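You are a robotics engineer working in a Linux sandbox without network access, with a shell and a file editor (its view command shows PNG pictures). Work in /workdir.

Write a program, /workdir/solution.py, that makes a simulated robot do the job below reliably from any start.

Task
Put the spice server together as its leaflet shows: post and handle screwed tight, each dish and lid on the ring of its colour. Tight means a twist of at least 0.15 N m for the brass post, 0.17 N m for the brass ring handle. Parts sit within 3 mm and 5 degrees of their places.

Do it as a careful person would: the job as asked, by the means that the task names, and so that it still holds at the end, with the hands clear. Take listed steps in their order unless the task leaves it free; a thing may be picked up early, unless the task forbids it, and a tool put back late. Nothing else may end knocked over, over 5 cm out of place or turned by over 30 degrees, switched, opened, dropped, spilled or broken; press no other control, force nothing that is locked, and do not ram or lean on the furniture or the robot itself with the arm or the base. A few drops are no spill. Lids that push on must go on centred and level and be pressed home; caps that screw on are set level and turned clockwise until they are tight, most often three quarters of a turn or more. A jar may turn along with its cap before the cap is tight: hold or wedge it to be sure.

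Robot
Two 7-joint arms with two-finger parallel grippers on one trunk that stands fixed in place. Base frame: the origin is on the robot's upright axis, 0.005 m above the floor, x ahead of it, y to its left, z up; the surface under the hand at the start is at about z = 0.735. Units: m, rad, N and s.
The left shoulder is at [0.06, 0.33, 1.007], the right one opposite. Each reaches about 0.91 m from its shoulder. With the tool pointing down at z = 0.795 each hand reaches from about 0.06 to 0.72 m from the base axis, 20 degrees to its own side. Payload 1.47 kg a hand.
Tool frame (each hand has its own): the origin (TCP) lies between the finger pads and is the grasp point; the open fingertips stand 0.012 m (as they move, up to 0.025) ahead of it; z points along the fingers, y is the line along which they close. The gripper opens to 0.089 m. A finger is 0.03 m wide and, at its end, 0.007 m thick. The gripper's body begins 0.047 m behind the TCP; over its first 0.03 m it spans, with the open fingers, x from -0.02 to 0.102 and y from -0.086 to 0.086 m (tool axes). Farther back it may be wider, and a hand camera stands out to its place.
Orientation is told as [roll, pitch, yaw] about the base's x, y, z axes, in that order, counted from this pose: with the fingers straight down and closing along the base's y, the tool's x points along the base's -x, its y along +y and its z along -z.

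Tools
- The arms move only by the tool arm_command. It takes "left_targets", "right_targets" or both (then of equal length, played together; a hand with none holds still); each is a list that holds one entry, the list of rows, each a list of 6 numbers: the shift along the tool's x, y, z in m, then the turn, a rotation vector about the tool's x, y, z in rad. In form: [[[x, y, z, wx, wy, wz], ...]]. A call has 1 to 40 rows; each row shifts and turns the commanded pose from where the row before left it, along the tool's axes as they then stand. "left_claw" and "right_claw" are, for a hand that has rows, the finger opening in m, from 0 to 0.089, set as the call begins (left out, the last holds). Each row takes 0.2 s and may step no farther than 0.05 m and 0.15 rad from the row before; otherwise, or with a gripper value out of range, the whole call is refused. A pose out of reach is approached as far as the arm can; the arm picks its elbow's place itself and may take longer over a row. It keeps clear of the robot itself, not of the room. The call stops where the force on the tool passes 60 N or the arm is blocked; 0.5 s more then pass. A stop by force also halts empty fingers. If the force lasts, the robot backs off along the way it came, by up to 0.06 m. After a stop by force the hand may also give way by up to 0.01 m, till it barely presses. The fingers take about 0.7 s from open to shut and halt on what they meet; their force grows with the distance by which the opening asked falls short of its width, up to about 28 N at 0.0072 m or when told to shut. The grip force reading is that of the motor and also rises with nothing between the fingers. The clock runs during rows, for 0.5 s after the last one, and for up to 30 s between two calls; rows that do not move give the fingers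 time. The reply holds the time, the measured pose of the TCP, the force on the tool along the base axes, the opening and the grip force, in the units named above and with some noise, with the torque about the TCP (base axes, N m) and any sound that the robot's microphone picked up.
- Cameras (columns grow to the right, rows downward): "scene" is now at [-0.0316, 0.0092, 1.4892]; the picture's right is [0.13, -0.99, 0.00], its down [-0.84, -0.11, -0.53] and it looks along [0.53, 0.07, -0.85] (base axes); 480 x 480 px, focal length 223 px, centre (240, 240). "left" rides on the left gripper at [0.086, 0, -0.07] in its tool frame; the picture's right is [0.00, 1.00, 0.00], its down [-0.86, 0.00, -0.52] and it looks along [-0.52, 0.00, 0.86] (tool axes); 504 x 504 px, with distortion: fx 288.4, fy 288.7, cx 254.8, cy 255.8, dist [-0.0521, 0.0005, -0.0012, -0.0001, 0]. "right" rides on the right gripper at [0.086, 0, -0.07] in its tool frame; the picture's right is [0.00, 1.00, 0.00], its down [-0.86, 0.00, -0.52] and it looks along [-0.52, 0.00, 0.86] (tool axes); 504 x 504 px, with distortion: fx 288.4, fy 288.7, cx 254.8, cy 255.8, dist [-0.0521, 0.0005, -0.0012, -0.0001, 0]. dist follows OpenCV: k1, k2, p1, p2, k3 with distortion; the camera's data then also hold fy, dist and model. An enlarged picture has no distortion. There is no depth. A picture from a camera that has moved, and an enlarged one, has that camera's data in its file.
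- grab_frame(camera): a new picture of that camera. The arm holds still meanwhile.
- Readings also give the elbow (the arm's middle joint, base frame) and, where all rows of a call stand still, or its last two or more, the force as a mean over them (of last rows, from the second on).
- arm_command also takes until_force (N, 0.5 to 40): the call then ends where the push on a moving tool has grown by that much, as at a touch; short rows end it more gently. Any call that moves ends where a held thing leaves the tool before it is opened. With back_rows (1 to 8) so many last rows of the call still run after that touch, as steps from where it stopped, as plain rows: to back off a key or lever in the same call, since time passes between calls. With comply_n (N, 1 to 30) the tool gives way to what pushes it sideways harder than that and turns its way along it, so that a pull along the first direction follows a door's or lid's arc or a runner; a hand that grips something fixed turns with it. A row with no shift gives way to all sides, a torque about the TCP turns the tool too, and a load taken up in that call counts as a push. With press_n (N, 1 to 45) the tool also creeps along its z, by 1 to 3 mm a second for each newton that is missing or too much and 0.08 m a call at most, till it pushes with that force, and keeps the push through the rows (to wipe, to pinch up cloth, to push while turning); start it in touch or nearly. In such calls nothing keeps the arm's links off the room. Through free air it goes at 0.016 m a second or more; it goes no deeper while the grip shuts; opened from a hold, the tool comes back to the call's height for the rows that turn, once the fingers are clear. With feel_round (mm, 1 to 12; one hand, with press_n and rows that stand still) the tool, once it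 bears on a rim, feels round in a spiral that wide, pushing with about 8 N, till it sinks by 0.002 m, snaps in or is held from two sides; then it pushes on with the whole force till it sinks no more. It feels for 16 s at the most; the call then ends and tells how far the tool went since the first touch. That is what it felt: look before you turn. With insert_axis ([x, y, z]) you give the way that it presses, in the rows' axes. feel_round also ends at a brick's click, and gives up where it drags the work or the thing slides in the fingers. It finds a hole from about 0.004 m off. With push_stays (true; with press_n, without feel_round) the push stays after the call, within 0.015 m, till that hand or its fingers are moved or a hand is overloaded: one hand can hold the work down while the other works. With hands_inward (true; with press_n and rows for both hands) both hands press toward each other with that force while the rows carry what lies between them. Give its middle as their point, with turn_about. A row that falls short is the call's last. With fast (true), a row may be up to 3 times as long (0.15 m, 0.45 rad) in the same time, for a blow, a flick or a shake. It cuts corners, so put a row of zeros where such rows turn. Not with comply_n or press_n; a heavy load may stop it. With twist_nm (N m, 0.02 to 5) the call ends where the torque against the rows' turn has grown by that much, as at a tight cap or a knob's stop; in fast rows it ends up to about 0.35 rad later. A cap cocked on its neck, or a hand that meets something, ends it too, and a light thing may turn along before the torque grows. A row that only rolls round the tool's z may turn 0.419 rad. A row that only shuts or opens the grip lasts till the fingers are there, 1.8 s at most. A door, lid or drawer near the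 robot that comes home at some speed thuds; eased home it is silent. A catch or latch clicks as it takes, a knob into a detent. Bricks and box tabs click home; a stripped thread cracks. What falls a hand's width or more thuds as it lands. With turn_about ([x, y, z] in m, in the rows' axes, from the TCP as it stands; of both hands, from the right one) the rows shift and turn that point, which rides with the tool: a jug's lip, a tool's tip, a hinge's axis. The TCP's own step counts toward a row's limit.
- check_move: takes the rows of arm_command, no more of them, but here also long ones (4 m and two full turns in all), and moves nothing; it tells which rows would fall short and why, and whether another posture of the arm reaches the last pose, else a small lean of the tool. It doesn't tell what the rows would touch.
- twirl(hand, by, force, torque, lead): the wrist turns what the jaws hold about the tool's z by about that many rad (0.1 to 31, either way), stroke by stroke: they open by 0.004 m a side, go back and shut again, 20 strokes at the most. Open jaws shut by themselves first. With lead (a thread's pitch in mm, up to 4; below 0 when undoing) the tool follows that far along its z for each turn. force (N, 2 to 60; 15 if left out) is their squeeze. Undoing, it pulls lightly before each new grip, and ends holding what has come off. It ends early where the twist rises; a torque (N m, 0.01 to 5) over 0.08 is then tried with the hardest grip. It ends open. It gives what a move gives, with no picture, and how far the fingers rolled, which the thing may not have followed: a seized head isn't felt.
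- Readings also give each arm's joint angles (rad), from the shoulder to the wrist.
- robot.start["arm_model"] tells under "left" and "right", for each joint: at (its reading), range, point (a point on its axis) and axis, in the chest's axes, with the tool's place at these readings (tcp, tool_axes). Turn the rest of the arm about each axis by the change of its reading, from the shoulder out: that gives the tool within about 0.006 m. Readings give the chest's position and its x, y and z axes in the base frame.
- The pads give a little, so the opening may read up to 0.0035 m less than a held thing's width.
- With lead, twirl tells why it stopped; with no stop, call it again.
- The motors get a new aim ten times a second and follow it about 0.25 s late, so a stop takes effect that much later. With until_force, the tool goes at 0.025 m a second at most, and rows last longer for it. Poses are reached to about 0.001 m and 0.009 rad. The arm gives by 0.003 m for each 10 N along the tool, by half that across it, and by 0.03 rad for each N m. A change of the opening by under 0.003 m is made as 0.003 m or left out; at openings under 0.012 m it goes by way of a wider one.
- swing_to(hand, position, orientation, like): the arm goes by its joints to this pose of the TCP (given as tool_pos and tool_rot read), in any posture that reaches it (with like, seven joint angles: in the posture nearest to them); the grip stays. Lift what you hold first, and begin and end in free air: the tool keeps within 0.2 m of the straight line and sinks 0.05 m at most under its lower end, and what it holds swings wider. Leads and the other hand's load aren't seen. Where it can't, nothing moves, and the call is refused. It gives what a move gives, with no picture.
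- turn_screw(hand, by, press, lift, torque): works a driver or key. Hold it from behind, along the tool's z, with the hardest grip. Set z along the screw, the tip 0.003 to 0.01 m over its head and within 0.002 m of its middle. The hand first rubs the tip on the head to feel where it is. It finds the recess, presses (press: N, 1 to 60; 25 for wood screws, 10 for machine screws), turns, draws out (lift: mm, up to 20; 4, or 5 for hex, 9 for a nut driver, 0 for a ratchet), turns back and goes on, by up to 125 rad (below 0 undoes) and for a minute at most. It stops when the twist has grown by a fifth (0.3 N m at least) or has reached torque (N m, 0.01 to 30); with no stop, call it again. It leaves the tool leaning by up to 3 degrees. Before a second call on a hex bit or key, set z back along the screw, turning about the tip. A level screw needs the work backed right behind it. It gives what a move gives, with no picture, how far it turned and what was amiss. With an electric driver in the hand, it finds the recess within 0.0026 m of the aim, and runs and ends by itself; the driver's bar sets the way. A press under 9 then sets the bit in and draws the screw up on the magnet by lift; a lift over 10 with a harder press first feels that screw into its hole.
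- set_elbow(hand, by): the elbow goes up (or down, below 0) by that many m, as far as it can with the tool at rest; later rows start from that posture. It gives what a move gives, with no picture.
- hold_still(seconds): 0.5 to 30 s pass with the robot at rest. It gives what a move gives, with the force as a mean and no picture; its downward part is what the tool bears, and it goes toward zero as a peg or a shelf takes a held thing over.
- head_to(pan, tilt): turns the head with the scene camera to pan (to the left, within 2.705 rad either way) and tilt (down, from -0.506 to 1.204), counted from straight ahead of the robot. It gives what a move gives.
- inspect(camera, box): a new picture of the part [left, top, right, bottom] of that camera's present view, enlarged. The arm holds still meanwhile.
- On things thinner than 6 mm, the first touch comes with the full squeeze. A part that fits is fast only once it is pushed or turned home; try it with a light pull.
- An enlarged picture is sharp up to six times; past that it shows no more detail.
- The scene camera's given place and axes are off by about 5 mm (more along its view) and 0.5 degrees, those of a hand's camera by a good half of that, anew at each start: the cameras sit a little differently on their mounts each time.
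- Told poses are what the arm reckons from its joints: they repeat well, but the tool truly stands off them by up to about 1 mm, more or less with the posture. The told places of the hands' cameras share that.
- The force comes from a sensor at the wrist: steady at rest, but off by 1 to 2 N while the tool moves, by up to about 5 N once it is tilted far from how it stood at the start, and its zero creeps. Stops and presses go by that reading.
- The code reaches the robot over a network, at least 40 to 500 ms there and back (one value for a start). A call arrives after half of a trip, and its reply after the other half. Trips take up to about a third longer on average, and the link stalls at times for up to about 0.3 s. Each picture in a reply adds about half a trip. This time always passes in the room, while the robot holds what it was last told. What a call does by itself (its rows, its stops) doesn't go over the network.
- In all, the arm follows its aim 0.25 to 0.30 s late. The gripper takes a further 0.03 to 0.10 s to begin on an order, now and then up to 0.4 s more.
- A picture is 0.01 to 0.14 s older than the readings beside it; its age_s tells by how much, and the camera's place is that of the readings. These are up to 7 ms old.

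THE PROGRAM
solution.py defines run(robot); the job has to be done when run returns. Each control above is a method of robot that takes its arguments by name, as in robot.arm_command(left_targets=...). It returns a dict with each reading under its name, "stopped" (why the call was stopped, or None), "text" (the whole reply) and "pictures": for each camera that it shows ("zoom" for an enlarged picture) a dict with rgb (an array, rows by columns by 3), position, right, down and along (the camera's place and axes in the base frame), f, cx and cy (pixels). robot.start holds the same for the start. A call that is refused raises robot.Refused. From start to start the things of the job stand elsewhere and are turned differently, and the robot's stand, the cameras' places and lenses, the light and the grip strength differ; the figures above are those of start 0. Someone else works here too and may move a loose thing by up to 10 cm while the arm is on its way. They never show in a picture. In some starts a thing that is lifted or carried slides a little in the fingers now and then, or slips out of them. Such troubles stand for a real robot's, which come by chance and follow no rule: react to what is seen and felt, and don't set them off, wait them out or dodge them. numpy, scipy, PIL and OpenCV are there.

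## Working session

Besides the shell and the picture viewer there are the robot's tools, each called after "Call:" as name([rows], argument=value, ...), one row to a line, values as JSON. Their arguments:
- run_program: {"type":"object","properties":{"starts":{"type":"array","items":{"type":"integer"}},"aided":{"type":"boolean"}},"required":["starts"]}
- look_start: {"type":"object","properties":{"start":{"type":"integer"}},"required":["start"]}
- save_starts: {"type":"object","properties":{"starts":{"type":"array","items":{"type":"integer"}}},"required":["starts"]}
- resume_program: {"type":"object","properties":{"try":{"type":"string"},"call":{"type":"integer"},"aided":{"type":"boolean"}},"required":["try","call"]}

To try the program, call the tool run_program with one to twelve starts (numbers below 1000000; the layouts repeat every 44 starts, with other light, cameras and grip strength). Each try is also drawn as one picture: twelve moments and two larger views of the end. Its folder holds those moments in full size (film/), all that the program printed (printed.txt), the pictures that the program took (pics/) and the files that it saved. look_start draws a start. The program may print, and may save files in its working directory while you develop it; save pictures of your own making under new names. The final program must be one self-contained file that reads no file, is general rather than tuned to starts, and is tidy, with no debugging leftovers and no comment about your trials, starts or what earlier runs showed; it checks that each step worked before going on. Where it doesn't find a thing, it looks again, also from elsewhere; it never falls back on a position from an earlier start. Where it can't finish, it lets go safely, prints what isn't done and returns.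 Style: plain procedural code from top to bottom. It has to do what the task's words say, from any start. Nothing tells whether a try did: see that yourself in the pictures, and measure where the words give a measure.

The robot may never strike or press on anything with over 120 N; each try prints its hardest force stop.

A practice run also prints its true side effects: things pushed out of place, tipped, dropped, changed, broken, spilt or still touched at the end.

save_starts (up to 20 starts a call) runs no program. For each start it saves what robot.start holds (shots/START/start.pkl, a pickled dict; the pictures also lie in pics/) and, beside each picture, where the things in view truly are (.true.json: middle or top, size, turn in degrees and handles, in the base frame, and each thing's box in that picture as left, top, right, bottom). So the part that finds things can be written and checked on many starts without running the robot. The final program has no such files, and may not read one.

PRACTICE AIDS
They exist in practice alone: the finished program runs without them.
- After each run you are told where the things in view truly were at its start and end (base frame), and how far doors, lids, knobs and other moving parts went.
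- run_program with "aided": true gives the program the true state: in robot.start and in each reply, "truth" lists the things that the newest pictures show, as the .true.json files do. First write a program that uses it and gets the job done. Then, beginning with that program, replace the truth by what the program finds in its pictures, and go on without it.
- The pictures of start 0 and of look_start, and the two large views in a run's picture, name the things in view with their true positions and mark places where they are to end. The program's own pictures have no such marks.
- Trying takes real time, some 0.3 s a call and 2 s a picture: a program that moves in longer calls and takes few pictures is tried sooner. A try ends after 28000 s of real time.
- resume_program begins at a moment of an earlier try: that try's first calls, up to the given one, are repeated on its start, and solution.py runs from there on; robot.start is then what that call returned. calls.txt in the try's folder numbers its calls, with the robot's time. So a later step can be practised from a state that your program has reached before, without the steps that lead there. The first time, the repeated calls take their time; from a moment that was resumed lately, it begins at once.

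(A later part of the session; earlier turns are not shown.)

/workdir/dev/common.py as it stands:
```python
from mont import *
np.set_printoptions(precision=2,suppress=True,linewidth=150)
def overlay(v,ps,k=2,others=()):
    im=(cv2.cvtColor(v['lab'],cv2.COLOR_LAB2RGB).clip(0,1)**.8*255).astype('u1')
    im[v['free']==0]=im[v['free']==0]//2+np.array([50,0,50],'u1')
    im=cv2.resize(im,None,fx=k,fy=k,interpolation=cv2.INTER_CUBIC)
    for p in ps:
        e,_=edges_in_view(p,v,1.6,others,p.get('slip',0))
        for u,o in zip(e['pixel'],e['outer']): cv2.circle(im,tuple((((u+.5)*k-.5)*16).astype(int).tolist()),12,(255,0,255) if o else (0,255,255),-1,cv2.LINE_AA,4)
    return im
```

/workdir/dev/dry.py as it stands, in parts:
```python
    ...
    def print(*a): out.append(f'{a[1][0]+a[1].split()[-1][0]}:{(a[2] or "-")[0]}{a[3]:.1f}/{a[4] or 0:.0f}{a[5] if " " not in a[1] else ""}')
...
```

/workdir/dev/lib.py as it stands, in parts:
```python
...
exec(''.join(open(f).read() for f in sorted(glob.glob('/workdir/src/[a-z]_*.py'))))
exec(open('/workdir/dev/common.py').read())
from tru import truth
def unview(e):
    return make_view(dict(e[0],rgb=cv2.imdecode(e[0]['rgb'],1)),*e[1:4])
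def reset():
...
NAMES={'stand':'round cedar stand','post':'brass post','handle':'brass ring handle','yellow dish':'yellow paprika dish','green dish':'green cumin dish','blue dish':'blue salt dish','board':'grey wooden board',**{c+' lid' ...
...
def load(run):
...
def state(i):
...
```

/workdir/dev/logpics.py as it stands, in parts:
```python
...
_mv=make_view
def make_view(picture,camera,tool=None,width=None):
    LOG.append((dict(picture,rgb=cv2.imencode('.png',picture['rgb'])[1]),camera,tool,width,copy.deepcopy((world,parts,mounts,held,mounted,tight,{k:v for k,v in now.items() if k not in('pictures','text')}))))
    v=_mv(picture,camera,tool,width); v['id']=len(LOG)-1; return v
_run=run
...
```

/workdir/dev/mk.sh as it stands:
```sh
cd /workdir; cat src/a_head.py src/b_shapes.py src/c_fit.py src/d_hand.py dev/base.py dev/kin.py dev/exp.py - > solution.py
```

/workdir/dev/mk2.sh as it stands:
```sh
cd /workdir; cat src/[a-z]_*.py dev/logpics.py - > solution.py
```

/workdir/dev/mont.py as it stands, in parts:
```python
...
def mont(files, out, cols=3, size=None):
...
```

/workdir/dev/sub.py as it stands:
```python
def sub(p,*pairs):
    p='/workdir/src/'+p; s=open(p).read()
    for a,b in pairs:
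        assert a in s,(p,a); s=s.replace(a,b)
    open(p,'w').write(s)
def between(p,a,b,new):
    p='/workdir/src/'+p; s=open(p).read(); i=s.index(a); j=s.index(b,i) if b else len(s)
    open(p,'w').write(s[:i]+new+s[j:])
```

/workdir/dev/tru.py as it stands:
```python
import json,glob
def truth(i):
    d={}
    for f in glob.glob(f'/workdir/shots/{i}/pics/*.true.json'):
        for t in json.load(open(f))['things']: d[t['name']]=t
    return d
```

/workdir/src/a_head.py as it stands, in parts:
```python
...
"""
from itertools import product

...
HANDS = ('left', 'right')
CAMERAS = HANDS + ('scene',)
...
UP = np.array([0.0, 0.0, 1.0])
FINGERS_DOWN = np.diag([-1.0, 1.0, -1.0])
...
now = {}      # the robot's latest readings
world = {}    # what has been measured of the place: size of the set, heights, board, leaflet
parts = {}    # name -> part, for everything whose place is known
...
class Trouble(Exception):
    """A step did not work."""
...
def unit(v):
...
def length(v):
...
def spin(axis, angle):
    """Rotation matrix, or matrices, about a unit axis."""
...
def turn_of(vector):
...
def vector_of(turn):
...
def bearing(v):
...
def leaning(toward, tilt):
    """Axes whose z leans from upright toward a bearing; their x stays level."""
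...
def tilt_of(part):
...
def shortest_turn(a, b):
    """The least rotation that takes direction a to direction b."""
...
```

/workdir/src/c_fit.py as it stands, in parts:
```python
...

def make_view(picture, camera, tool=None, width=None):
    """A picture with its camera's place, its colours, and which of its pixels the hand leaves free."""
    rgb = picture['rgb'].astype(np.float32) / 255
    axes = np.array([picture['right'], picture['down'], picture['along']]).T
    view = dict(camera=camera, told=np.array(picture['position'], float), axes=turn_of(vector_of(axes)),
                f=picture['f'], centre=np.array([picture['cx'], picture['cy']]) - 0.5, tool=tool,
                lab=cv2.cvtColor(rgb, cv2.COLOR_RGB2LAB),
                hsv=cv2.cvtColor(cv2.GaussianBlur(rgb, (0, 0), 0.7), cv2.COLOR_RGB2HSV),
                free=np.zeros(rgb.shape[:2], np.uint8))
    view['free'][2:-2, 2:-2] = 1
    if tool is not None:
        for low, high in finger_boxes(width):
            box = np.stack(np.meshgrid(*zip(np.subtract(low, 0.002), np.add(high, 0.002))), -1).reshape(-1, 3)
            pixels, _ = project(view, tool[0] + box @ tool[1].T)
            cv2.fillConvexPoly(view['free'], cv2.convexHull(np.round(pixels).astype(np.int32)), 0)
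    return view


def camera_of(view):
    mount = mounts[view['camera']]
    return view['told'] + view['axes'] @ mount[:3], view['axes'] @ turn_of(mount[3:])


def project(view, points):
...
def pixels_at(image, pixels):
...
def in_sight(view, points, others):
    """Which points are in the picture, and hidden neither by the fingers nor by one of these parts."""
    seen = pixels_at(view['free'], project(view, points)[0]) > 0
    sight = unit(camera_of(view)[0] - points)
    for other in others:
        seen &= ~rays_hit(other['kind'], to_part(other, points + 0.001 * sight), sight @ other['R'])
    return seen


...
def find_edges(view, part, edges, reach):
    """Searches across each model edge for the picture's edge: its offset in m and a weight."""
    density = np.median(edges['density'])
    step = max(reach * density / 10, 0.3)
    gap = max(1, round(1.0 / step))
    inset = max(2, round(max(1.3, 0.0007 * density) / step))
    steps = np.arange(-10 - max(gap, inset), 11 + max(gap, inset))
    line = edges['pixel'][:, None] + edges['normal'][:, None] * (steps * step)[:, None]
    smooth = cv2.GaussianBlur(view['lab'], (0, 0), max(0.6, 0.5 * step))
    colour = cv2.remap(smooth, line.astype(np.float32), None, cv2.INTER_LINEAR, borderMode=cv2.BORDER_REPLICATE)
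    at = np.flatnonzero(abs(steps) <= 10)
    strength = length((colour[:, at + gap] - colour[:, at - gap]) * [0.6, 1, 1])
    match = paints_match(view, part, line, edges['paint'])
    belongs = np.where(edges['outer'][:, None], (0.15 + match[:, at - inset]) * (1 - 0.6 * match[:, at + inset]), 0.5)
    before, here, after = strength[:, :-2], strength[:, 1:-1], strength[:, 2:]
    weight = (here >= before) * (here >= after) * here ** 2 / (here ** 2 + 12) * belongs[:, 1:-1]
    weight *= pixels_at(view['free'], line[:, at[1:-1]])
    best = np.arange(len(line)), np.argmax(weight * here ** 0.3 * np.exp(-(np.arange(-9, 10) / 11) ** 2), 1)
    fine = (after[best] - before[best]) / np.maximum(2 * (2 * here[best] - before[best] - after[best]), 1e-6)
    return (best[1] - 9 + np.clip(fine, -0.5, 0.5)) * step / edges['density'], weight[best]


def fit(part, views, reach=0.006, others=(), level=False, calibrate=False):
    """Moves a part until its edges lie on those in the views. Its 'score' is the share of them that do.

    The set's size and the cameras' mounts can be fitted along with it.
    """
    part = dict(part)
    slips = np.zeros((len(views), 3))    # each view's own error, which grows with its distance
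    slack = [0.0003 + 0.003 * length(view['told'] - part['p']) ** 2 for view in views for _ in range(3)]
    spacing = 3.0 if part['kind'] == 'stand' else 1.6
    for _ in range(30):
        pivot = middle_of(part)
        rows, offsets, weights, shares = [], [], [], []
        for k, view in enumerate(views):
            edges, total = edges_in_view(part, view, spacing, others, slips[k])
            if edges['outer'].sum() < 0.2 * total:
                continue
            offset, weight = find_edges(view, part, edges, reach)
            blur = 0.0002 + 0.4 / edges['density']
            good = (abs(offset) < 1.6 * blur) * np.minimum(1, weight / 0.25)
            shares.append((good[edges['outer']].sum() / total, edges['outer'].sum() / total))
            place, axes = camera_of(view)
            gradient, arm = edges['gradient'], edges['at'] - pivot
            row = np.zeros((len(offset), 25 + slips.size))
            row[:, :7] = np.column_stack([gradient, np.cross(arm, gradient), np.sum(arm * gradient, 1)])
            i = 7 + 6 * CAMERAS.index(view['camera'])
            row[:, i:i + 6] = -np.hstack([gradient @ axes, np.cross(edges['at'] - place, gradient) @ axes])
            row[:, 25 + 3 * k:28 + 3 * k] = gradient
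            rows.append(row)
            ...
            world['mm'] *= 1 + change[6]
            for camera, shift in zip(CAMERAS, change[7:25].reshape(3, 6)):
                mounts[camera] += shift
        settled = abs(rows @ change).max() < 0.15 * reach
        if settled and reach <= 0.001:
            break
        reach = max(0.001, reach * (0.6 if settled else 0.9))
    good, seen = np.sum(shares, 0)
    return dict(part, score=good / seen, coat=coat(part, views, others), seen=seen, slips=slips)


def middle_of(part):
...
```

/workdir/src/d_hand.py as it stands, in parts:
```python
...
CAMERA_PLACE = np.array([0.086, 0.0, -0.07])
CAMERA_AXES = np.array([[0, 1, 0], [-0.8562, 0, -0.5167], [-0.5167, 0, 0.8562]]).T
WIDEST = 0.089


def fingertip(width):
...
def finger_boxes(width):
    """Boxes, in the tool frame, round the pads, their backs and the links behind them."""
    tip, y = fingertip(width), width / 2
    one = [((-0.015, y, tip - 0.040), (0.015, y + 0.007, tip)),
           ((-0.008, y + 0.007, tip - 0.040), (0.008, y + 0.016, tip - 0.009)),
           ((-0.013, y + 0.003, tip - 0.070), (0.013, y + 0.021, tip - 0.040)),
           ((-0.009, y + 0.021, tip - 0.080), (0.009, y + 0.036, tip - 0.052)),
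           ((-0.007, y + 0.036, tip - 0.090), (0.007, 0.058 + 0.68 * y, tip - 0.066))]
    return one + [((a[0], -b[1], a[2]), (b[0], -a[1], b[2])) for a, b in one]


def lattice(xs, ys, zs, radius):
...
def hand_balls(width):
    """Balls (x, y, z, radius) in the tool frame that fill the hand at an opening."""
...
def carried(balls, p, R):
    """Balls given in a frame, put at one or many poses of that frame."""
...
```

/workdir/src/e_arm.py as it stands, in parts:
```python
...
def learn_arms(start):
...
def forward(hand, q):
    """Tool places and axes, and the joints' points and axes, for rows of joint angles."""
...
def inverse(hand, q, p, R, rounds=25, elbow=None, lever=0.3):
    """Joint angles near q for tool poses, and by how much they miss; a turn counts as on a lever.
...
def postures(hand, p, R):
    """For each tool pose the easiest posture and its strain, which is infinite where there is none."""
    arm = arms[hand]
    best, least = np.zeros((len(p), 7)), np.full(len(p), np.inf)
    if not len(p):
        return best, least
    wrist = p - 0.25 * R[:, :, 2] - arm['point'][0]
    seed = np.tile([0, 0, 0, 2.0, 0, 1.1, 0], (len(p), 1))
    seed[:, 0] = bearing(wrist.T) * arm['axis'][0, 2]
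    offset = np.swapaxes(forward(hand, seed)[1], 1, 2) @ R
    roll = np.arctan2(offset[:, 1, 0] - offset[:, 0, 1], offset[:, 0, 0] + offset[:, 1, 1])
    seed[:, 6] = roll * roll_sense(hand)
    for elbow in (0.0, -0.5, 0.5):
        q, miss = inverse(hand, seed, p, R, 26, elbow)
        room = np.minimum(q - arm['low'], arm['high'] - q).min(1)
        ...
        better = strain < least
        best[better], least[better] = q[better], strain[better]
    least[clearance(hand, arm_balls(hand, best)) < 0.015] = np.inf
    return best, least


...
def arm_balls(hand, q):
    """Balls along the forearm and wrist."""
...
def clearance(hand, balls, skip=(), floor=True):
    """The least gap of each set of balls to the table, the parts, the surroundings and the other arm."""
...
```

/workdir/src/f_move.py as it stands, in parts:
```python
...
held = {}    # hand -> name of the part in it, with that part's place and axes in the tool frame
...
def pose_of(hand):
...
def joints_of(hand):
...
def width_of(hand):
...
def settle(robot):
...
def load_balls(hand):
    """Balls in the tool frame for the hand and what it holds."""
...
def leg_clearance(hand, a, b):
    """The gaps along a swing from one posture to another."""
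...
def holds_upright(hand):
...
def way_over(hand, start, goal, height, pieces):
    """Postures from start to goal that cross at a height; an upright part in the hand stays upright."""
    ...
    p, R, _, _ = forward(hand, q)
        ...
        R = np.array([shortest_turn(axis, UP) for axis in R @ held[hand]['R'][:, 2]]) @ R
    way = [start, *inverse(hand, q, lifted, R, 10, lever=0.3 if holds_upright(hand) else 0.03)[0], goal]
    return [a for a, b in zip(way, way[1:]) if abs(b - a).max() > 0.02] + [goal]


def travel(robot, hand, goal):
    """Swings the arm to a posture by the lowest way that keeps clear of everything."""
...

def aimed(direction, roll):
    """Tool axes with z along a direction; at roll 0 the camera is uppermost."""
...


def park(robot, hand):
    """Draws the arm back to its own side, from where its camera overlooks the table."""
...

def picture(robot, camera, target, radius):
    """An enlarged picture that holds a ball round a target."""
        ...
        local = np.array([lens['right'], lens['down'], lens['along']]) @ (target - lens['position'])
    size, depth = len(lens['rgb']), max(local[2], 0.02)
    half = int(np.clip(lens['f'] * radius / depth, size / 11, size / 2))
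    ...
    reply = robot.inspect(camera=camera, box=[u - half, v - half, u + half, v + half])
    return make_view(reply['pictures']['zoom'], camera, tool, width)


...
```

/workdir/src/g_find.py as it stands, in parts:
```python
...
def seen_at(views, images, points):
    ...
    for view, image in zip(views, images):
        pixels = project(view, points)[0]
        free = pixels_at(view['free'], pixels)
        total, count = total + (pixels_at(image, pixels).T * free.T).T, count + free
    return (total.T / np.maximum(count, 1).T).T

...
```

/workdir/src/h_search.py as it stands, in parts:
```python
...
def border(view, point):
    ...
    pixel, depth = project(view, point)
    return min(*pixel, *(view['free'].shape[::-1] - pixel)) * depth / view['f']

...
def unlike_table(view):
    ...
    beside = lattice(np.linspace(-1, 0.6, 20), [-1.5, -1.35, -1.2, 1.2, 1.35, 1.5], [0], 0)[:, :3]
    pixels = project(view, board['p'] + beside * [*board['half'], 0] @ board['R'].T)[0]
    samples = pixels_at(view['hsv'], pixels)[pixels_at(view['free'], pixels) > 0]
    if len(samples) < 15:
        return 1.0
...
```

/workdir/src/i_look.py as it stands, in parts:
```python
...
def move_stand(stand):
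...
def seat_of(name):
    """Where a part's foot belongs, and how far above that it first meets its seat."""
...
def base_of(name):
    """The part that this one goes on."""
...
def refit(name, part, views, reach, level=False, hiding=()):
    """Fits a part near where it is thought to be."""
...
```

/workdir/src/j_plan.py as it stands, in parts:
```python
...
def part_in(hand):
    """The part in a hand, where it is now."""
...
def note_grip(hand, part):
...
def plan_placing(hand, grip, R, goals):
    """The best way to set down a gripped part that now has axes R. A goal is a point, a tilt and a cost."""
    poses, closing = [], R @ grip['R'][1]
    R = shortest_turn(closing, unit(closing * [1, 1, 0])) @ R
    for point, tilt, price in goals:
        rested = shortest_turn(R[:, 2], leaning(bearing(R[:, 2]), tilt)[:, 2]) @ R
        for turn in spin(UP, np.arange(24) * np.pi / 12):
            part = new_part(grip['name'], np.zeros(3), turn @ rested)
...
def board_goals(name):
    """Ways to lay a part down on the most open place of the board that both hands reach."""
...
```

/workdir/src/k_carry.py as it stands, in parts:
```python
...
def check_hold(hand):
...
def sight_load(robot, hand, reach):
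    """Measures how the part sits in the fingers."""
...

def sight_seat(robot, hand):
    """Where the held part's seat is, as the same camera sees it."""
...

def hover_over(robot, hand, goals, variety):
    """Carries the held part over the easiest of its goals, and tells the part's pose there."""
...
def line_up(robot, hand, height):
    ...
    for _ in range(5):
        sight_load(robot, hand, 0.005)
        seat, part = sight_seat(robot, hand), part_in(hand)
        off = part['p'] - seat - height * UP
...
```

Call:
run_program(starts=[1])

```text
start 1: the program ran to its end; ended at 157 s after 100 calls; force stops 0; side effects: server post is still touched; picture: runs/017_start1/film.png
truly, at the start (base frame, m): round cedar stand middle [0.535, 0.117, 0.761], turned -97.0 degrees; blue salt dish middle [0.55, 0.354, 0.76], turned -87.0 degrees; small blue cone lid middle [0.556, -0.145, 0.77], turned 20.0 degrees; green cumin dish middle [0.67, 0.344, 0.76], turned 27.0 degrees; small green cone lid middle [0.407, -0.122, 0.77], turned 138.0 degrees; yellow paprika dish middle [0.421, 0.393, 0.76], turned -129.0 degrees; small yellow cone lid middle [0.384, 0.161, 0.77], turned 50.0 degrees; brass post middle [0.408, -0.001, 0.758], turned 50.0 degrees; brass ring handle middle [0.366, 0.291, 0.753], turned 119.0 degrees; grey wooden board middle [0.493, 0.123, 0.739], turned -97.0 degrees
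truly, at the end (base frame, m): round cedar stand middle [0.535, 0.117, 0.761], turned -97.0 degrees; blue salt dish middle [0.55, 0.354, 0.76], turned -87.0 degrees; small blue cone lid middle [0.556, -0.145, 0.77], turned 20.0 degrees; green cumin dish middle [0.67, 0.344, 0.76], turned 27.0 degrees; small green cone lid middle [0.407, -0.122, 0.77], turned 138.0 degrees; yellow paprika dish middle [0.421, 0.393, 0.76], turned -129.0 degrees; small yellow cone lid middle [0.384, 0.161, 0.77], turned 50.0 degrees; brass post middle [0.535, 0.118, 0.877], turned 57.0 degrees; brass ring handle middle [0.366, 0.291, 0.753], turned 119.0 degrees; grey wooden board middle [0.493, 0.123, 0.739], turned -97.0 degrees; spice server leaflet middle [0.869, 0.091, 0.866], turned -90.0 degrees; red napkin middle [0.717, -0.224, 0.758], its own corners [[0.775, -0.139, 0.735], [0.698, -0.192, 0.734], [0.689, -0.335, 0.734], [0.775, -0.191, 0.734]], 17% lying open
survey 60.4 {'stand': 0.0, 'blue dish': 0.46, 'blue lid': 0.55, 'green dish': 0.56, 'green lid': 0.67, 'yellow dish': 0.57, 'yellow lid': 0.77, 'handle': 0.77, 'post': 0.83} []
post 60.4
  plan post right 0.96 78.0 (24, 38)
    refit post 0.89 0.93 1.0 [-0.8 -0.6 -0.7] 0.1 17
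    refit post 0.9 0.93 1.0 [0. 0. 0.] 0.0 17
    refit post 0.88 0.92 1.0 [-0.2 -0.3  0.4] 0.2 18
    refit post 0.89 0.92 2.0 [ 0.1  0.1 -0.2] 0.1 18
    refit post 0.96 0.92 0.71 [1.5 1.1 1.1] 0.4 19
Trying again: a swing was refused: it found no way there; nothing moved.
survey 127.3 {'stand': 0.0, 'post': 0.76, 'handle': 0.71, 'yellow dish': 0.51, 'green dish': 0.51, 'blue dish': 0.44, 'yellow lid': 0.78, 'green lid': 0.69, 'blue lid': 0.54} []
post 127.3
  plan post left 1.14 78.0 (24, 38)
    refit post 0.87 0.99 1.0 [-0.7  0.7  0.3] 0.3 26
    refit post 0.87 0.99 1.0 [ 0. -0.  0.] 0.0 26
    refit post 0.86 0.98 1.0 [0.  0.3 0.3] 0.2 27
    refit post 0.86 0.98 2.0 [-0.  -0.3 -0.1] 0.1 27
    refit post 0.92 0.95 0.73 [ 0.2 -0.9  0.1] 0.2 28
    refit post 0.84 0.93 0.72 [-0.4 -0.9  0.5] 0.9 29
    refit stand 0.0 0.0 0.0 [0. 0. 0.] 0.0 30
Trying again: the stand is not where it was.
Trying again: the post can't be set down from this grip.
Not done: post, handle, yellow dish, green dish, blue dish, yellow lid, green lid, blue lid
real 153 cpu 33 pics 31
```

```bash
cd /workdir && sed -n 52,60p runs/017_start1/calls.txt | cut -c1-330; cat > dev/t7.py <<'E'
exec(open('/workdir/dev/lib.py').read())
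load('017_start1')
ims=[]
for i in (28,29,30):
    v=state(i); ims.append(overlay(v,[part_in('left'),parts['stand']],1))
mont(ims,'/tmp/m.png',3,380)
hand='left'; print(held, plan_placing(hand, held[hand], part_in(hand)['R'], board_goals('post'))[1], board_goals('post'))
v=state(19); hand='right'; note_grip(hand,fit(part_in(hand),[v],.008))
q, cost, places, axes = plan_placing(hand, held[hand], part_in(hand)['R'], [(seat_of('post')[0],0,0)])
cost+=0.04 * abs(q - joints_of(hand)).sum(1); goal=q[np.argmin(cost)]; start=joints_of(hand); print(start,goal); print(forward(hand,np.linspace(start,goal,7))[0])
E
python3 dev/t7.py
```

```text
52 93.2 s hold_still
53 93.3 s inspect
54 94.3 s arm_command
55 95.3 s arm_command
56 97.8 s arm_command
57 98.8 s arm_command
58 100.9 s arm_command
59 102.0 s hold_still
60 102.1 s inspect
{'left': {'name': 'post', 'kind': 'post', 'shut': np.float64(0.023946723413544736), 'open': np.float64(0.037946723413544735), 'p': array([-0.07, -0.  ,  0.03]), 'R': array([[ 0.  , -0.22,  0.98],
       [-1.  ,  0.01,  0.  ],
       [-0.01, -0.98, -0.22]])}} [inf inf inf inf inf inf inf inf inf inf inf inf inf inf inf inf inf inf inf inf inf inf inf inf] [(array([0.38, 0.01, 0.75]), np.float64(1.5882496193148399), 0)]
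[ 0.74  0.44  0.04  1.83 -0.04  1.11 -0.09] [ 1.16  1.02 -0.    1.12 -1.24  1.68  2.18]
[[0.42 0.02 0.83]
 [0.44 0.02 0.83]
 [0.46 0.03 0.82]
 [0.48 0.04 0.83]
 [0.5  0.06 0.85]
 [0.52 0.09 0.87]
 [0.52 0.13 0.9 ]]
```

View /tmp/m.png

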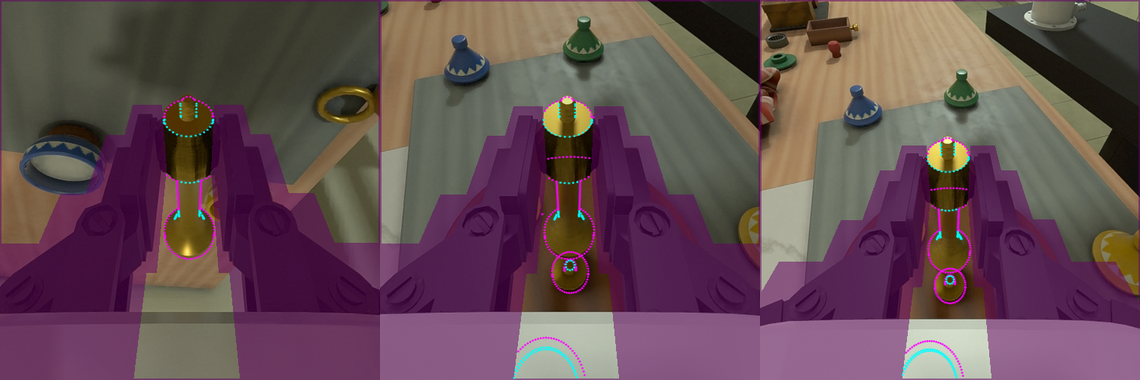

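```bash
cd /workdir && python3 - <<'E'
exec(open('dev/sub.py').read())
between('c_fit.py','def make_view','def camera_of','''def make_view(picture, camera, solids):
    """A picture with its camera's place, its colours, and how far each pixel sees before these solids."""
    rgb = picture['rgb'].astype(np.float32) / 255
    axes = np.array([picture['right'], picture['down'], picture['along']]).T
    view = dict(camera=camera, told=np.array(picture['position'], float), axes=turn_of(vector_of(axes)),
                f=picture['f'], centre=np.array([picture['cx'], picture['cy']]) - 0.5,
                lab=cv2.cvtColor(rgb, cv2.COLOR_RGB2LAB),
                hsv=cv2.cvtColor(cv2.GaussianBlur(rgb, (0, 0), 0.7), cv2.COLOR_RGB2HSV),
                range=np.zeros(rgb.shape[:2], np.float32))
    view['range'][2:-2, 2:-2] = 10
    for corners in solids:
        pixels, depth = project(view, corners)
        if depth.min() > 0.01:
            cover = np.full_like(view['range'], 10)
            cv2.fillConvexPoly(cover, cv2.convexHull(np.round(pixels).astype(np.int32)), depth.min())
            view['range'] = np.minimum(view['range'], cover)
    return view


''')
sub('c_fit.py',("    seen = pixels_at(view['free'], project(view, points)[0]) > 0\n","    pixels, depth = project(view, points)\n    seen = pixels_at(view['range'], pixels) > depth\n"),
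("hidden neither by the fingers nor","hidden neither by the robot nor"),
("weight *= pixels_at(view['free'], line[:, at[1:-1]])","weight *= pixels_at(view['range'], line[:, at[1:-1]]) > view['f'] / edges['density'][:, None]"),
("slack = [0.0003 + 0.003 * length(view['told'] - part['p']) ** 2 for view in views for _ in range(3)]","slack = [view.get('slack', 0.0004 + 0.003 * length(view['told'] - part['p']) ** 2) for view in views for _ in range(3)]"),
("rows, offsets, weights, shares = [], [], [], []","rows, offsets, weights, shares = [], [], [], np.zeros((len(views), 2))"),
("shares.append((good[edges['outer']].sum() / total, edges['outer'].sum() / total))","shares[k] = good[edges['outer']].sum() / total, edges['outer'].sum() / total"),
("seen=seen, slips=slips)","seen=seen, slips=slips, shares=shares[:, 0])"))
sub('g_find.py',("""        pixels = project(view, points)[0]
        free = pixels_at(view['free'], pixels)
""","""        pixels, depth = project(view, points)
        free = pixels_at(view['range'], pixels) > depth
"""))
sub('h_search.py',("view['free'].shape","view['range'].shape"),("""    pixels = project(view, board['p'] + beside * [*board['half'], 0] @ board['R'].T)[0]
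    samples = pixels_at(view['hsv'], pixels)[pixels_at(view['free'], pixels) > 0]
""","""    beside = board['p'] + beside * [*board['half'], 0] @ board['R'].T
    samples = pixels_at(view['hsv'], project(view, beside)[0])[in_sight(view, beside, ())]
"""))
between('f_move.py','def picture(','    size, depth','''def robot_solids():
    """The corners of convex pieces that cover both hands and forearms."""
    sphere = unit(lattice(*[(-1, 0, 1)] * 3, 0)[:, :3])
    solids = []
    for hand in HANDS:
        p, R = pose_of(hand)
        solids += [p + lattice(*zip(np.subtract(low, 0.002), np.add(high, 0.002)), 0)[:, :3] @ R.T
                   for low, high in finger_boxes(width_of(hand))]
        balls = np.vstack([carried(hand_balls(0), p, R), arm_balls(hand, joints_of(hand)[None])[0]])
        solids += [ball[:3] + 1.2 * ball[3] * sphere for ball in balls if ball[3] > 0.015]
    return solids


def picture(robot, camera, target, radius):
    """An enlarged picture that holds a ball round a target."""
    lens = robot.start['pictures'][camera]
    if camera in HANDS:
        p, R = pose_of(camera)
        local = ((target - p) @ R - CAMERA_PLACE) @ CAMERA_AXES
    else:
        local = np.array([lens['right'], lens['down'], lens['along']]) @ (target - lens['position'])
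''')
sub('f_move.py',("camera, tool, width)","camera, robot_solids())"))
sub('d_hand.py',("their backs and the links behind them.","their backs, the links behind them and the palm."),
("for a, b in one]\n","for a, b in one] + [PALM]\n"),("WIDEST = 0.089\n","WIDEST = 0.089\nPALM = (-0.026, -0.05, -0.06), (0.028, 0.05, -0.042)\n"))
sub('j_plan.py',("""    poses, closing = [], R @ grip['R'][1]
    R = shortest_turn(closing, unit(closing * [1, 1, 0])) @ R
""","""    poses, closing = [], unit(R @ grip['R'][1] * [1, 1, 0])
    R = shortest_turn(R @ grip['R'][1], closing) @ R
"""),("""        rested = shortest_turn(R[:, 2], leaning(bearing(R[:, 2]), tilt)[:, 2]) @ R
""","""        rested = min((spin(closing, side * tilt) @ shortest_turn(R[:, 2], UP) @ R for side in (1, -1)),
                     key=lambda axes: axes[2] @ grip['R'][2])
"""))
between('k_carry.py','def sight_seat','def hover_over','''def tied(views, part):
    """The views, each shifted to agree with a part that was fitted in it."""
    return [dict(view, told=view['told'] - slip, slack=0.00015) if share > 0.2 else view
            for view, slip, share in zip(views, part['slips'], part['shares'])]


def sight_seat(robot, hand):
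    """Measures the held part against its seat, with all cameras; tells the seat's place."""
    settle(robot)
    check_hold(hand)
    name, part = held[hand]['name'], part_in(hand)
    views = [picture(robot, camera, part['p'], 0.07 if camera == hand else 0.13) for camera in CAMERAS]
    move_stand(refit('stand', parts['stand'], views, 0.005, True, [part]))
    views, seat, base = tied(views, parts['stand']), seat_of(name)[0], base_of(name)
    if base != 'stand':
        parts[base] = refit(base, dict(parts[base], p=seat_of(base)[0], R=np.eye(3)), views, 0.003, True, [part])
        views, seat = tied(views, parts[base]), seat + parts[base]['p'] - seat_of(base)[0]
    note_grip(hand, refit(name, part, views, 0.006))
    return seat


''')
sub('k_carry.py',("""        sight_load(robot, hand, 0.005)
        seat, part""","""        seat, part"""))
s=open('dev/logpics.py').read()
s=s.replace("def make_view(picture,camera,tool=None,width=None)","def make_view(picture,camera,solids)").replace("camera,tool,width,copy","camera,None,None,copy").replace("_mv(picture,camera,tool,width)","_mv(picture,camera,solids)")
open('dev/logpics.py','w').write(s)
s=open('dev/lib.py').read()
s=s.replace("*e[1:4])","e[1],robot_solids() if len(e)>4 else [])")
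open('dev/lib.py','w').write(s)
s=open('dev/common.py').read()
s=s.replace("v['free']==0","v['range']<5")
open('dev/common.py','w').write(s)
E
sh dev/mk2.sh <<'E'
def sw(robot,hand,q):
    q=np.array(q); p,R,_,_=forward(hand,q[None]); a=Rotation.from_matrix(R[0]@FINGERS_DOWN).as_euler('xyz')
    try: now.update(robot.swing_to(hand=hand,position=p[0].tolist(),orientation=a.tolist(),like=q.tolist())); print('ok',np.round(q,2),np.round(joints_of(hand),2),np.round(p[0],2))
    except robot.Refused as e: print('refused',np.round(q,2),np.round(p[0],2),e)
def run(robot):
    now.update(robot.start); learn_arms(robot.start); world.update(level=.75,mm=.001,surveyed=False)
    for h in HANDS: park(robot,h)
    a=np.array([0.74,0.44,0.04,1.83,-0.04,1.11,-0.09]); b=np.array([1.16,1.02,0,1.12,-1.24,1.68,2.18])
    sw(robot,'right',a); sw(robot,'right',b)
    for t in (.4,.6,.8,.9,1): sw(robot,'right',a+t*(b-a))
    p,R=pose_of('right'); P,Q,_,_=forward('right',b[None])
    print(robot.check_move(right_targets=[[[*((P[0]-p)@R),*vector_of(R.T@Q[0])]]])['text'][:500])
    print(now['right_elbow'],forward('right',b[None])[2][0].round(2).tolist())
E
```

```text
(no output)
```

Call:
run_program(starts=[1], aided=true)

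```text
start 1: the program ran to its end; ended at 22 s after 12 calls; force stops 0; side effects: none; picture: runs/018_start1/film.png
truly, at the start (base frame, m): round cedar stand middle [0.535, 0.117, 0.761], turned -97.0 degrees; blue salt dish middle [0.55, 0.354, 0.76], turned -87.0 degrees; small blue cone lid middle [0.556, -0.145, 0.77], turned 20.0 degrees; green cumin dish middle [0.67, 0.344, 0.76], turned 27.0 degrees; small green cone lid middle [0.407, -0.122, 0.77], turned 138.0 degrees; yellow paprika dish middle [0.421, 0.393, 0.76], turned -129.0 degrees; small yellow cone lid middle [0.384, 0.161, 0.77], turned 50.0 degrees; brass post middle [0.408, -0.001, 0.758], turned 50.0 degrees; brass ring handle middle [0.366, 0.291, 0.753], turned 119.0 degrees; grey wooden board middle [0.493, 0.123, 0.739], turned -97.0 degrees
truly, at the end (base frame, m): round cedar stand middle [0.535, 0.117, 0.761], turned -97.0 degrees; blue salt dish middle [0.55, 0.354, 0.76], turned -87.0 degrees; small blue cone lid middle [0.556, -0.145, 0.77], turned 20.0 degrees; green cumin dish middle [0.67, 0.344, 0.76], turned 27.0 degrees; small green cone lid middle [0.407, -0.122, 0.77], turned 138.0 degrees; yellow paprika dish middle [0.421, 0.393, 0.76], turned -129.0 degrees; small yellow cone lid middle [0.384, 0.161, 0.77], turned 50.0 degrees; brass post middle [0.408, -0.001, 0.758], turned 50.0 degrees; brass ring handle middle [0.366, 0.291, 0.753], turned 119.0 degrees; grey wooden board middle [0.493, 0.123, 0.739], turned -97.0 degrees; spice server leaflet middle [0.869, 0.091, 0.866], turned -90.0 degrees; red napkin middle [0.717, -0.224, 0.758], its own corners [[0.775, -0.139, 0.735], [0.698, -0.192, 0.734], [0.689, -0.335, 0.734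], [0.775, -0.191, 0.734]], 17% lying open
ok [ 0.74  0.44  0.04  1.83 -0.04  1.11 -0.09] [ 0.74  0.44  0.05  1.83 -0.04  1.11 -0.08] [0.42 0.02 0.83]
ok [ 1.16  1.02  0.    1.12 -1.24  1.68  2.18] [ 1.18  1.03 -0.03  1.11 -1.21  1.67  2.17] [0.52 0.13 0.9 ]
ok [ 0.91  0.67  0.02  1.55 -0.52  1.34  0.82] [ 0.91  0.67  0.02  1.55 -0.52  1.34  0.81] [0.47 0.03 0.82]
ok [ 0.99  0.79  0.02  1.4  -0.76  1.45  1.27] [ 1.    0.79  0.    1.4  -0.75  1.45  1.27] [0.49 0.05 0.84]
ok [ 1.08  0.9   0.01  1.26 -1.    1.57  1.73] [ 1.09  0.91 -0.01  1.26 -0.98  1.56  1.72] [0.51 0.08 0.86]
ok [ 1.12  0.96  0.    1.19 -1.12  1.62  1.95] [ 1.11  0.96  0.02  1.19 -1.13  1.63  1.96] [0.52 0.1  0.88]
ok [ 1.16  1.02  0.    1.12 -1.24  1.68  2.18] [ 1.18  1.02 -0.05  1.11 -1.2   1.66  2.17] [0.52 0.13 0.9 ]
every row is in reach
[0.167, -0.0741, 1.1151] [[0.06, -0.33, 1.01], [0.06, -0.33, 1.01], [0.16, -0.1, 1.16], [0.17, -0.08, 1.12], [0.3, 0.23, 1.0], [0.3, 0.23, 1.0], [0.41, 0.22, 0.93]]
```

```bash
cd /workdir && python3 - <<'E'
exec(open('dev/sub.py').read())
between('f_move.py','def travel(','def aimed(','''def clear_ways(hand, goal):
    """Ways from the arm's posture to another that keep clear of everything, the lowest first, narrow ones last."""
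    start = joints_of(hand)
    ends, axes = forward(hand, np.array([start, goal]))[:2]
    end_gaps = clearance(hand, carried(load_balls(hand), ends, axes))
    fewest = 1 + int(abs(goal - start).max() / 1.6) * holds_upright(hand)
    narrow = []
    for rise, more in product((0, 0.03, 0.06, 0.1, 0.14, 0.18, 0.23, 0.3), (0, 1, 3)):
        way = way_over(hand, start, goal, ends[:, 2].min() + rise, fewest + more)
        gaps = [leg_clearance(hand, a, b) for a, b in zip(way, way[1:])]
        places = np.vstack([forward(hand, np.linspace(a, b, len(g)))[0] for a, b, g in zip(way, way[1:], gaps)])
        wanted = np.minimum(0.022, (end_gaps - 0.004 + 0.04 * length(places[:, None] - ends)).min(1))
        spare = (np.concatenate(gaps) - wanted).min()
        if spare >= 0:
            yield way[1:]
        elif np.concatenate(gaps).min() > 0.004:
            narrow.append((spare, way[1:]))
    yield from (way for _, way in sorted(narrow, key=lambda pair: -pair[0]))


def swing(robot, hand, q):
    """Takes the arm to a posture by its joints; tells whether the robot accepted that."""
    p, R, _, _ = forward(hand, q[None])
    angles = Rotation.from_matrix(R[0] @ FINGERS_DOWN).as_euler('xyz')
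    try:
        now.update(robot.swing_to(hand=hand, position=p[0].tolist(), orientation=angles.tolist(), like=q.tolist()))
    except robot.Refused as why:
        print('REFUSED', hand, np.round(joints_of(hand), 2), np.round(q, 2), p, why)
        return False
    if now['stopped']:
        raise Trouble(f"a swing ended early: {now['stopped']}")
    if abs(joints_of(hand) - q).max() > 0.3: print('ELSEWHERE', hand, np.round(joints_of(hand), 2), np.round(q, 2))
    return True


def travel(robot, hand, goal):
    for attempt in range(4):
        way = next(islice(clear_ways(hand, goal), attempt, None), None)
        if way is None:
            break
        if all(swing(robot, hand, q) for q in way):
            return
    raise Trouble('there is no clear way for the arm')


''')
sub('f_move.py',("    return [a for a, b in zip(way, way[1:]) if abs(b - a).max() > 0.02] + [goal]","    return [start] + [q for q in way if min(abs(q - start).max(), abs(q - goal).max()) > 0.02] + [goal]"),
("    way = [start, *inverse(hand, q, lifted, R, 10, lever=0.3 if holds_upright(hand) else 0.03)[0], goal]","    way = inverse(hand, q, lifted, R, 10, lever=0.3 if holds_upright(hand) else 0.03)[0]"))
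sub('a_head.py',("import product","import islice, product"))
sub('e_arm.py',("""    least[clearance(hand, arm_balls(hand, best)) < 0.015] = np.inf
    return best, least
""","""    gap = clearance(hand, arm_balls(hand, best))
    return best, np.where(gap > 0.015, least + 10 * np.maximum(0, 0.07 - gap), np.inf)
"""))
E
sh dev/mk2.sh </dev/null
```

```text
(no output)
```

Call:
run_program(starts=[1])

```text
start 1: the program ran to its end; ended at 349 s after 187 calls; force stops 0; side effects: none; picture: runs/019_start1/film.png
truly, at the start (base frame, m): round cedar stand middle [0.535, 0.117, 0.761], turned -97.0 degrees; blue salt dish middle [0.55, 0.354, 0.76], turned -87.0 degrees; small blue cone lid middle [0.556, -0.145, 0.77], turned 20.0 degrees; green cumin dish middle [0.67, 0.344, 0.76], turned 27.0 degrees; small green cone lid middle [0.407, -0.122, 0.77], turned 138.0 degrees; yellow paprika dish middle [0.421, 0.393, 0.76], turned -129.0 degrees; small yellow cone lid middle [0.384, 0.161, 0.77], turned 50.0 degrees; brass post middle [0.408, -0.001, 0.758], turned 50.0 degrees; brass ring handle middle [0.366, 0.291, 0.753], turned 119.0 degrees; grey wooden board middle [0.493, 0.123, 0.739], turned -97.0 degrees
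truly, at the end (base frame, m): round cedar stand middle [0.536, 0.116, 0.761], turned -128.0 degrees; blue salt dish middle [0.55, 0.354, 0.76], turned -87.0 degrees; small blue cone lid middle [0.556, -0.145, 0.77], turned 20.0 degrees; green cumin dish middle [0.67, 0.344, 0.76], turned 27.0 degrees; small green cone lid middle [0.407, -0.122, 0.77], turned 138.0 degrees; yellow paprika dish middle [0.421, 0.393, 0.76], turned -129.0 degrees; small yellow cone lid middle [0.384, 0.161, 0.77], turned 50.0 degrees; brass post middle [0.536, 0.116, 0.817], turned 107.0 degrees; brass ring handle middle [0.43, 0.271, 0.753], turned 134.0 degrees; grey wooden board middle [0.493, 0.123, 0.739], turned -97.0 degrees
.714 [ 1.1 -0.1  1.1]
     turn -4.71 {} None [ 0.02  0.03 -0.01] [ 0.  -0.2  0.3] 0.0385 [534.7 115.2 862.2] 2.613
     turn 4.71 {'twist_nm': 0.08} None [0.07 0.   0.  ] [ 0.  -0.5 -1.6] 0.0244 [534.5 115.7 860.5] -1.909
    turned 23.57 4.714 [ 1.1 -0.1  0.2]
     turn -4.71 {} None [0.02 0.02 0.  ] [ 0.1 -0.1 -0.1] 0.0385 [534.6 115.8 861. ] 2.608
     turn 4.71 {'twist_nm': 0.08} stopped in row 7 (left hand): the torque grew by the amount asked; the commanded pose is now the measured one [ 0.    0.01 -0.12] [-0.2 -0.2  0.1] 0.0244 [534.2 115.3 860.4] 1.957
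    turned 24.57 0.675 [ 1.1 -0.1  0.1]
     turn 0.8 {'twist_nm': 0.22, 'press_n': 8} stopped in row 10 (left hand): the torque grew by the amount asked; the commanded pose is now the measured one [ 0.   -0.03  0.01] [-0.3 -0.2  0.7] 0.0244 [535.1 115.3 860.4] 1.782
    turned 25.57 0.173 [ 1.1 -0.1  0.1]
     turn 0.8 {'twist_nm': 0.22, 'press_n': 8} stopped in row 3 (left hand): the torque grew by the amount asked; the commanded pose is now the measured one [ 0.01 -0.04 -0.12] [-0.4 -0.2  0.7] 0.0244 [535.7 116.3 860.7] 1.758
    turned 26.57 0.023 [ 1.1 -0.1  0.1]
    refit post 0.79 0.9 1.0 [-0.3 -1.7 -0.8] 1.2 29
   screwed [ 0.8 -1.8 -0.7]
handle 263.0
  plan handle left 4.26 -52.0 (22, 36)
    refit handle 0.99 1.0 1.0 [-1.6  1.  -2.4] 8.0 33
    refit handle 0.99 1.0 1.0 [ 0. -0.  0.] 0.1 33
    refit handle 0.96 0.99 0.8 [ 0.3 -0.   0.6] 0.9 34
    refit handle 0.97 0.99 1.8 [-0.1  0.  -0.2] 0.6 34
    refit handle 0.0 0.0 0.0 [0. 0. 0.] 0.0 35
Trying again: the handle is not where it was.
survey 311.6 {'stand': 0.0, 'post': 0.0, 'handle': 0.73, 'yellow dish': 0.54, 'green dish': 0.49, 'blue dish': 0.44, 'yellow lid': 0.77, 'green lid': 0.68, 'blue lid': 0.53} ['post']
handle 311.6
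  plan handle left 3.88 -52.0 (22, 36)
    refit handle 0.92 0.98 1.0 [-0.9 -0.  -5.5] 3.2 42
    refit handle 0.92 0.98 1.0 [ 0. -0.  0.] 0.1 42
Trying again: there is no room for this grip on the handle.
survey 335.6 {'stand': 0.0, 'post': 0.0, 'yellow dish': 0.57, 'green dish': 0.53, 'blue dish': 0.42, 'yellow lid': 0.79, 'green lid': 0.67, 'blue lid': 0.52, 'handle': 0.75} ['post']
handle 335.6
  plan handle left 4.37 -52.0 (22, 36)
    refit handle 0.91 0.99 1.0 [-1.2  0.  -5.2] 2.7 49
    refit handle 0.92 0.99 1.0 [-0.   0.  -0.1] 0.1 49
Trying again: there is no room for this grip on the handle.
Not done: handle, yellow dish, green dish, blue dish, yellow lid, green lid, blue lid
real 391 cpu 40 pics 50
```

```bash
cd /workdir && head -28 runs/019_start1/printed.txt | tail -20 | cut -c1-200; cat > dev/t7.py <<'E'
exec(open('/workdir/dev/lib.py').read())
load('019_start1')
ims=[]
for i in (23,24,25,33,35,42):
    v=state(i); ps=[part_in(h) for h in held]+[parts['stand']]
    if i in(33,42): ps=[fit(parts['handle'],[v],.008)]; print(middle_of(ps[0])*1e3,middle_of(parts['handle'])*1e3,np.degrees(tilt_of(ps[0])))
    ims.append(overlay(v,ps,1))
print(world['mm'],world['level'],truth(1)[NAMES['stand']],truth(1)[NAMES['handle']],mounts)
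mont(ims,'/tmp/m.png',3,400)
for s in range(0,44,3):
    T=truth(s); print(s,*[T[NAMES[n]]['size'] for n in ('stand','handle','post','blue lid','blue dish') if NAMES[n] in T])
E
python3 dev/t7.py
```

```text
REFUSED left [0.62 0.23 0.01 2.17 0.32 0.78 1.29] [-0.06  0.71  0.    1.64  1.08  1.74 -2.45] [[0.54119654 0.13186262 0.90093102]] it found no way there; nothing moved
    refit stand 0.86 0.89 1.99 [-1.  -1.1  0.8] 0.0 22
    refit post 0.88 0.97 2.13 [-0.6 -0.3 -0. ] 0.0 22
   line up [ 0.4  1.1 44.1] 0.2
    refit stand 0.85 0.9 1.74 [-0.  0. -0.] 0.1 25
    refit post 0.79 0.96 2.08 [-0.2  0.2  0. ] 0.1 25
   line up [ 0.  -0.4 -0.4] 0.5
   lowered [-0.2  0.7  4. ] stopped in row 11 (left hand): the force on the tool changed by as much as was asked; the commanded pose now lies on the row's line, as far along as the tool got
    refit post 0.82 0.86 0.73 [ 0.4 -1.4  0.7] 1.1 26
   seated [ 0.2 -0.8  4.6] 1.3
    refit post 0.78 0.97 0.69 [ 0.1  0.6 -0.3] 1.0 27
   released [ 0.4 -0.2  4.3] 0.4
    refit post 0.6 0.88 1.0 [0.7 0.1 0.3] 0.7 28
  strokes left 5.445427266222309 0.0
     turn 4.71 {'twist_nm': 0.08} None [ 0.03  0.07 -0.02] [ 0.4 -0.3 -1.5] 0.0244 [534.8 117.4 864.1] -1.923
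    turned 4.71 4.714 [ 1.1 -0.1  3.7]
     turn -4.71 {} None [ 0.02  0.07 -0.01] [ 0.3 -0.2  0. ] 0.0385 [535.  115.7 864.5] 2.613
     turn 4.71 {'twist_nm': 0.08} None [ 0.01  0.02 -0.01] [ 0.1 -0.1 -1.4] 0.0244 [534.4 117.4 863.5] -1.916
    turned 9.42 4.709 [ 1.1 -0.1  2.9]
     turn -4.71 {} None [ 0.06  0.07 -0.01] [ 0.3 -0.4  0. ] 0.0385 [536.6 115.6 864.1] 2.613
[364.78 291.01 749.66] [366.17 290.1  751.59] 103.46630869858778
[429.26 269.91 747.45] [430.14 269.62 752.03] 102.12587967558581
0.0009350043989514995 0.7454748928676409 {'name': 'round cedar stand', 'centre': [0.535, 0.117, 0.761], 'size': [0.188, 0.188, 0.032], 'yaw': -97.0, 'tilt': 0, 'foot_top_z': [0.745, 0.777], 'box': [49, 169, 182, 291]} {'name': 'brass ring handle', 'centre': [0.366, 0.291, 0.753], 'size': [0.037, 0.023, 0.048], 'yaw': 119.0, 'tilt': 104, 'foot_top_z': [0.736, 0.769], 'box': [210, 78, 248, 124]} {'left': array([ 0.,  0., -0.,  0., -0.,  0.]), 'right': array([-0., -0., -0., -0., -0., -0.]), 'scene': array([-0.  ,  0.  ,  0.  , -0.  , -0.01, -0.  ])}
0 [0.215, 0.215, 0.037] [0.043, 0.026, 0.055] [0.03, 0.03, 0.115] [0.062, 0.062, 0.058] [0.062, 0.062, 0.034]
3 [0.186, 0.186, 0.032] [0.037, 0.022, 0.047] [0.026, 0.026, 0.1] [0.054, 0.054, 0.05] [0.054, 0.054, 0.03]
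6 [0.198, 0.198, 0.034] [0.039, 0.024, 0.05] [0.028, 0.028, 0.106] [0.057, 0.057, 0.053] [0.057, 0.057, 0.032]
9 [0.185, 0.185, 0.031] [0.037, 0.022, 0.047] [0.026, 0.026, 0.099] [0.054, 0.054, 0.05] [0.054, 0.054, 0.03]
12 [0.193, 0.193, 0.033] [0.038, 0.023, 0.049] [0.027, 0.027, 0.103] [0.056, 0.056, 0.052] [0.056, 0.056, 0.031]
15 [0.203, 0.203, 0.035] [0.04, 0.024, 0.052] [0.028, 0.028, 0.109] [0.059, 0.059, 0.055] [0.059, 0.059, 0.033]
18 [0.2, 0.2, 0.034] [0.04, 0.024, 0.051] [0.028, 0.028, 0.107] [0.058, 0.058, 0.054] [0.058, 0.058, 0.032]
21 [0.187, 0.187, 0.032] [0.037, 0.022, 0.048] [0.026, 0.026, 0.1] [0.054, 0.054, 0.05] [0.054, 0.054, 0.03]
24 [0.211, 0.211, 0.036] [0.042, 0.025, 0.054] [0.03, 0.03, 0.113] [0.061, 0.061, 0.057] [0.061, 0.061, 0.034]
27 [0.205, 0.205, 0.035] [0.041, 0.025, 0.052] [0.029, 0.029, 0.109] [0.059, 0.059, 0.055] [0.059, 0.059, 0.033]
30 [0.197, 0.197, 0.033] [0.039, 0.024, 0.05] [0.028, 0.028, 0.105] [0.057, 0.057, 0.053] [0.057, 0.057, 0.031]
33 [0.199, 0.199, 0.034] [0.04, 0.024, 0.051] [0.028, 0.028, 0.107] [0.058, 0.058, 0.054] [0.058, 0.058, 0.032]
36 [0.196, 0.196, 0.033] [0.039, 0.024, 0.05] [0.027, 0.027, 0.105] [0.057, 0.057, 0.053] [0.057, 0.057, 0.031]
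39 [0.188, 0.188, 0.032] [0.037, 0.023, 0.048] [0.026, 0.026, 0.101] [0.055, 0.055, 0.051] [0.055, 0.055, 0.03]
42 [0.205, 0.205, 0.035] [0.041, 0.025, 0.052] [0.029, 0.029, 0.11] [0.059, 0.059, 0.055] [0.059, 0.059, 0.033]
```

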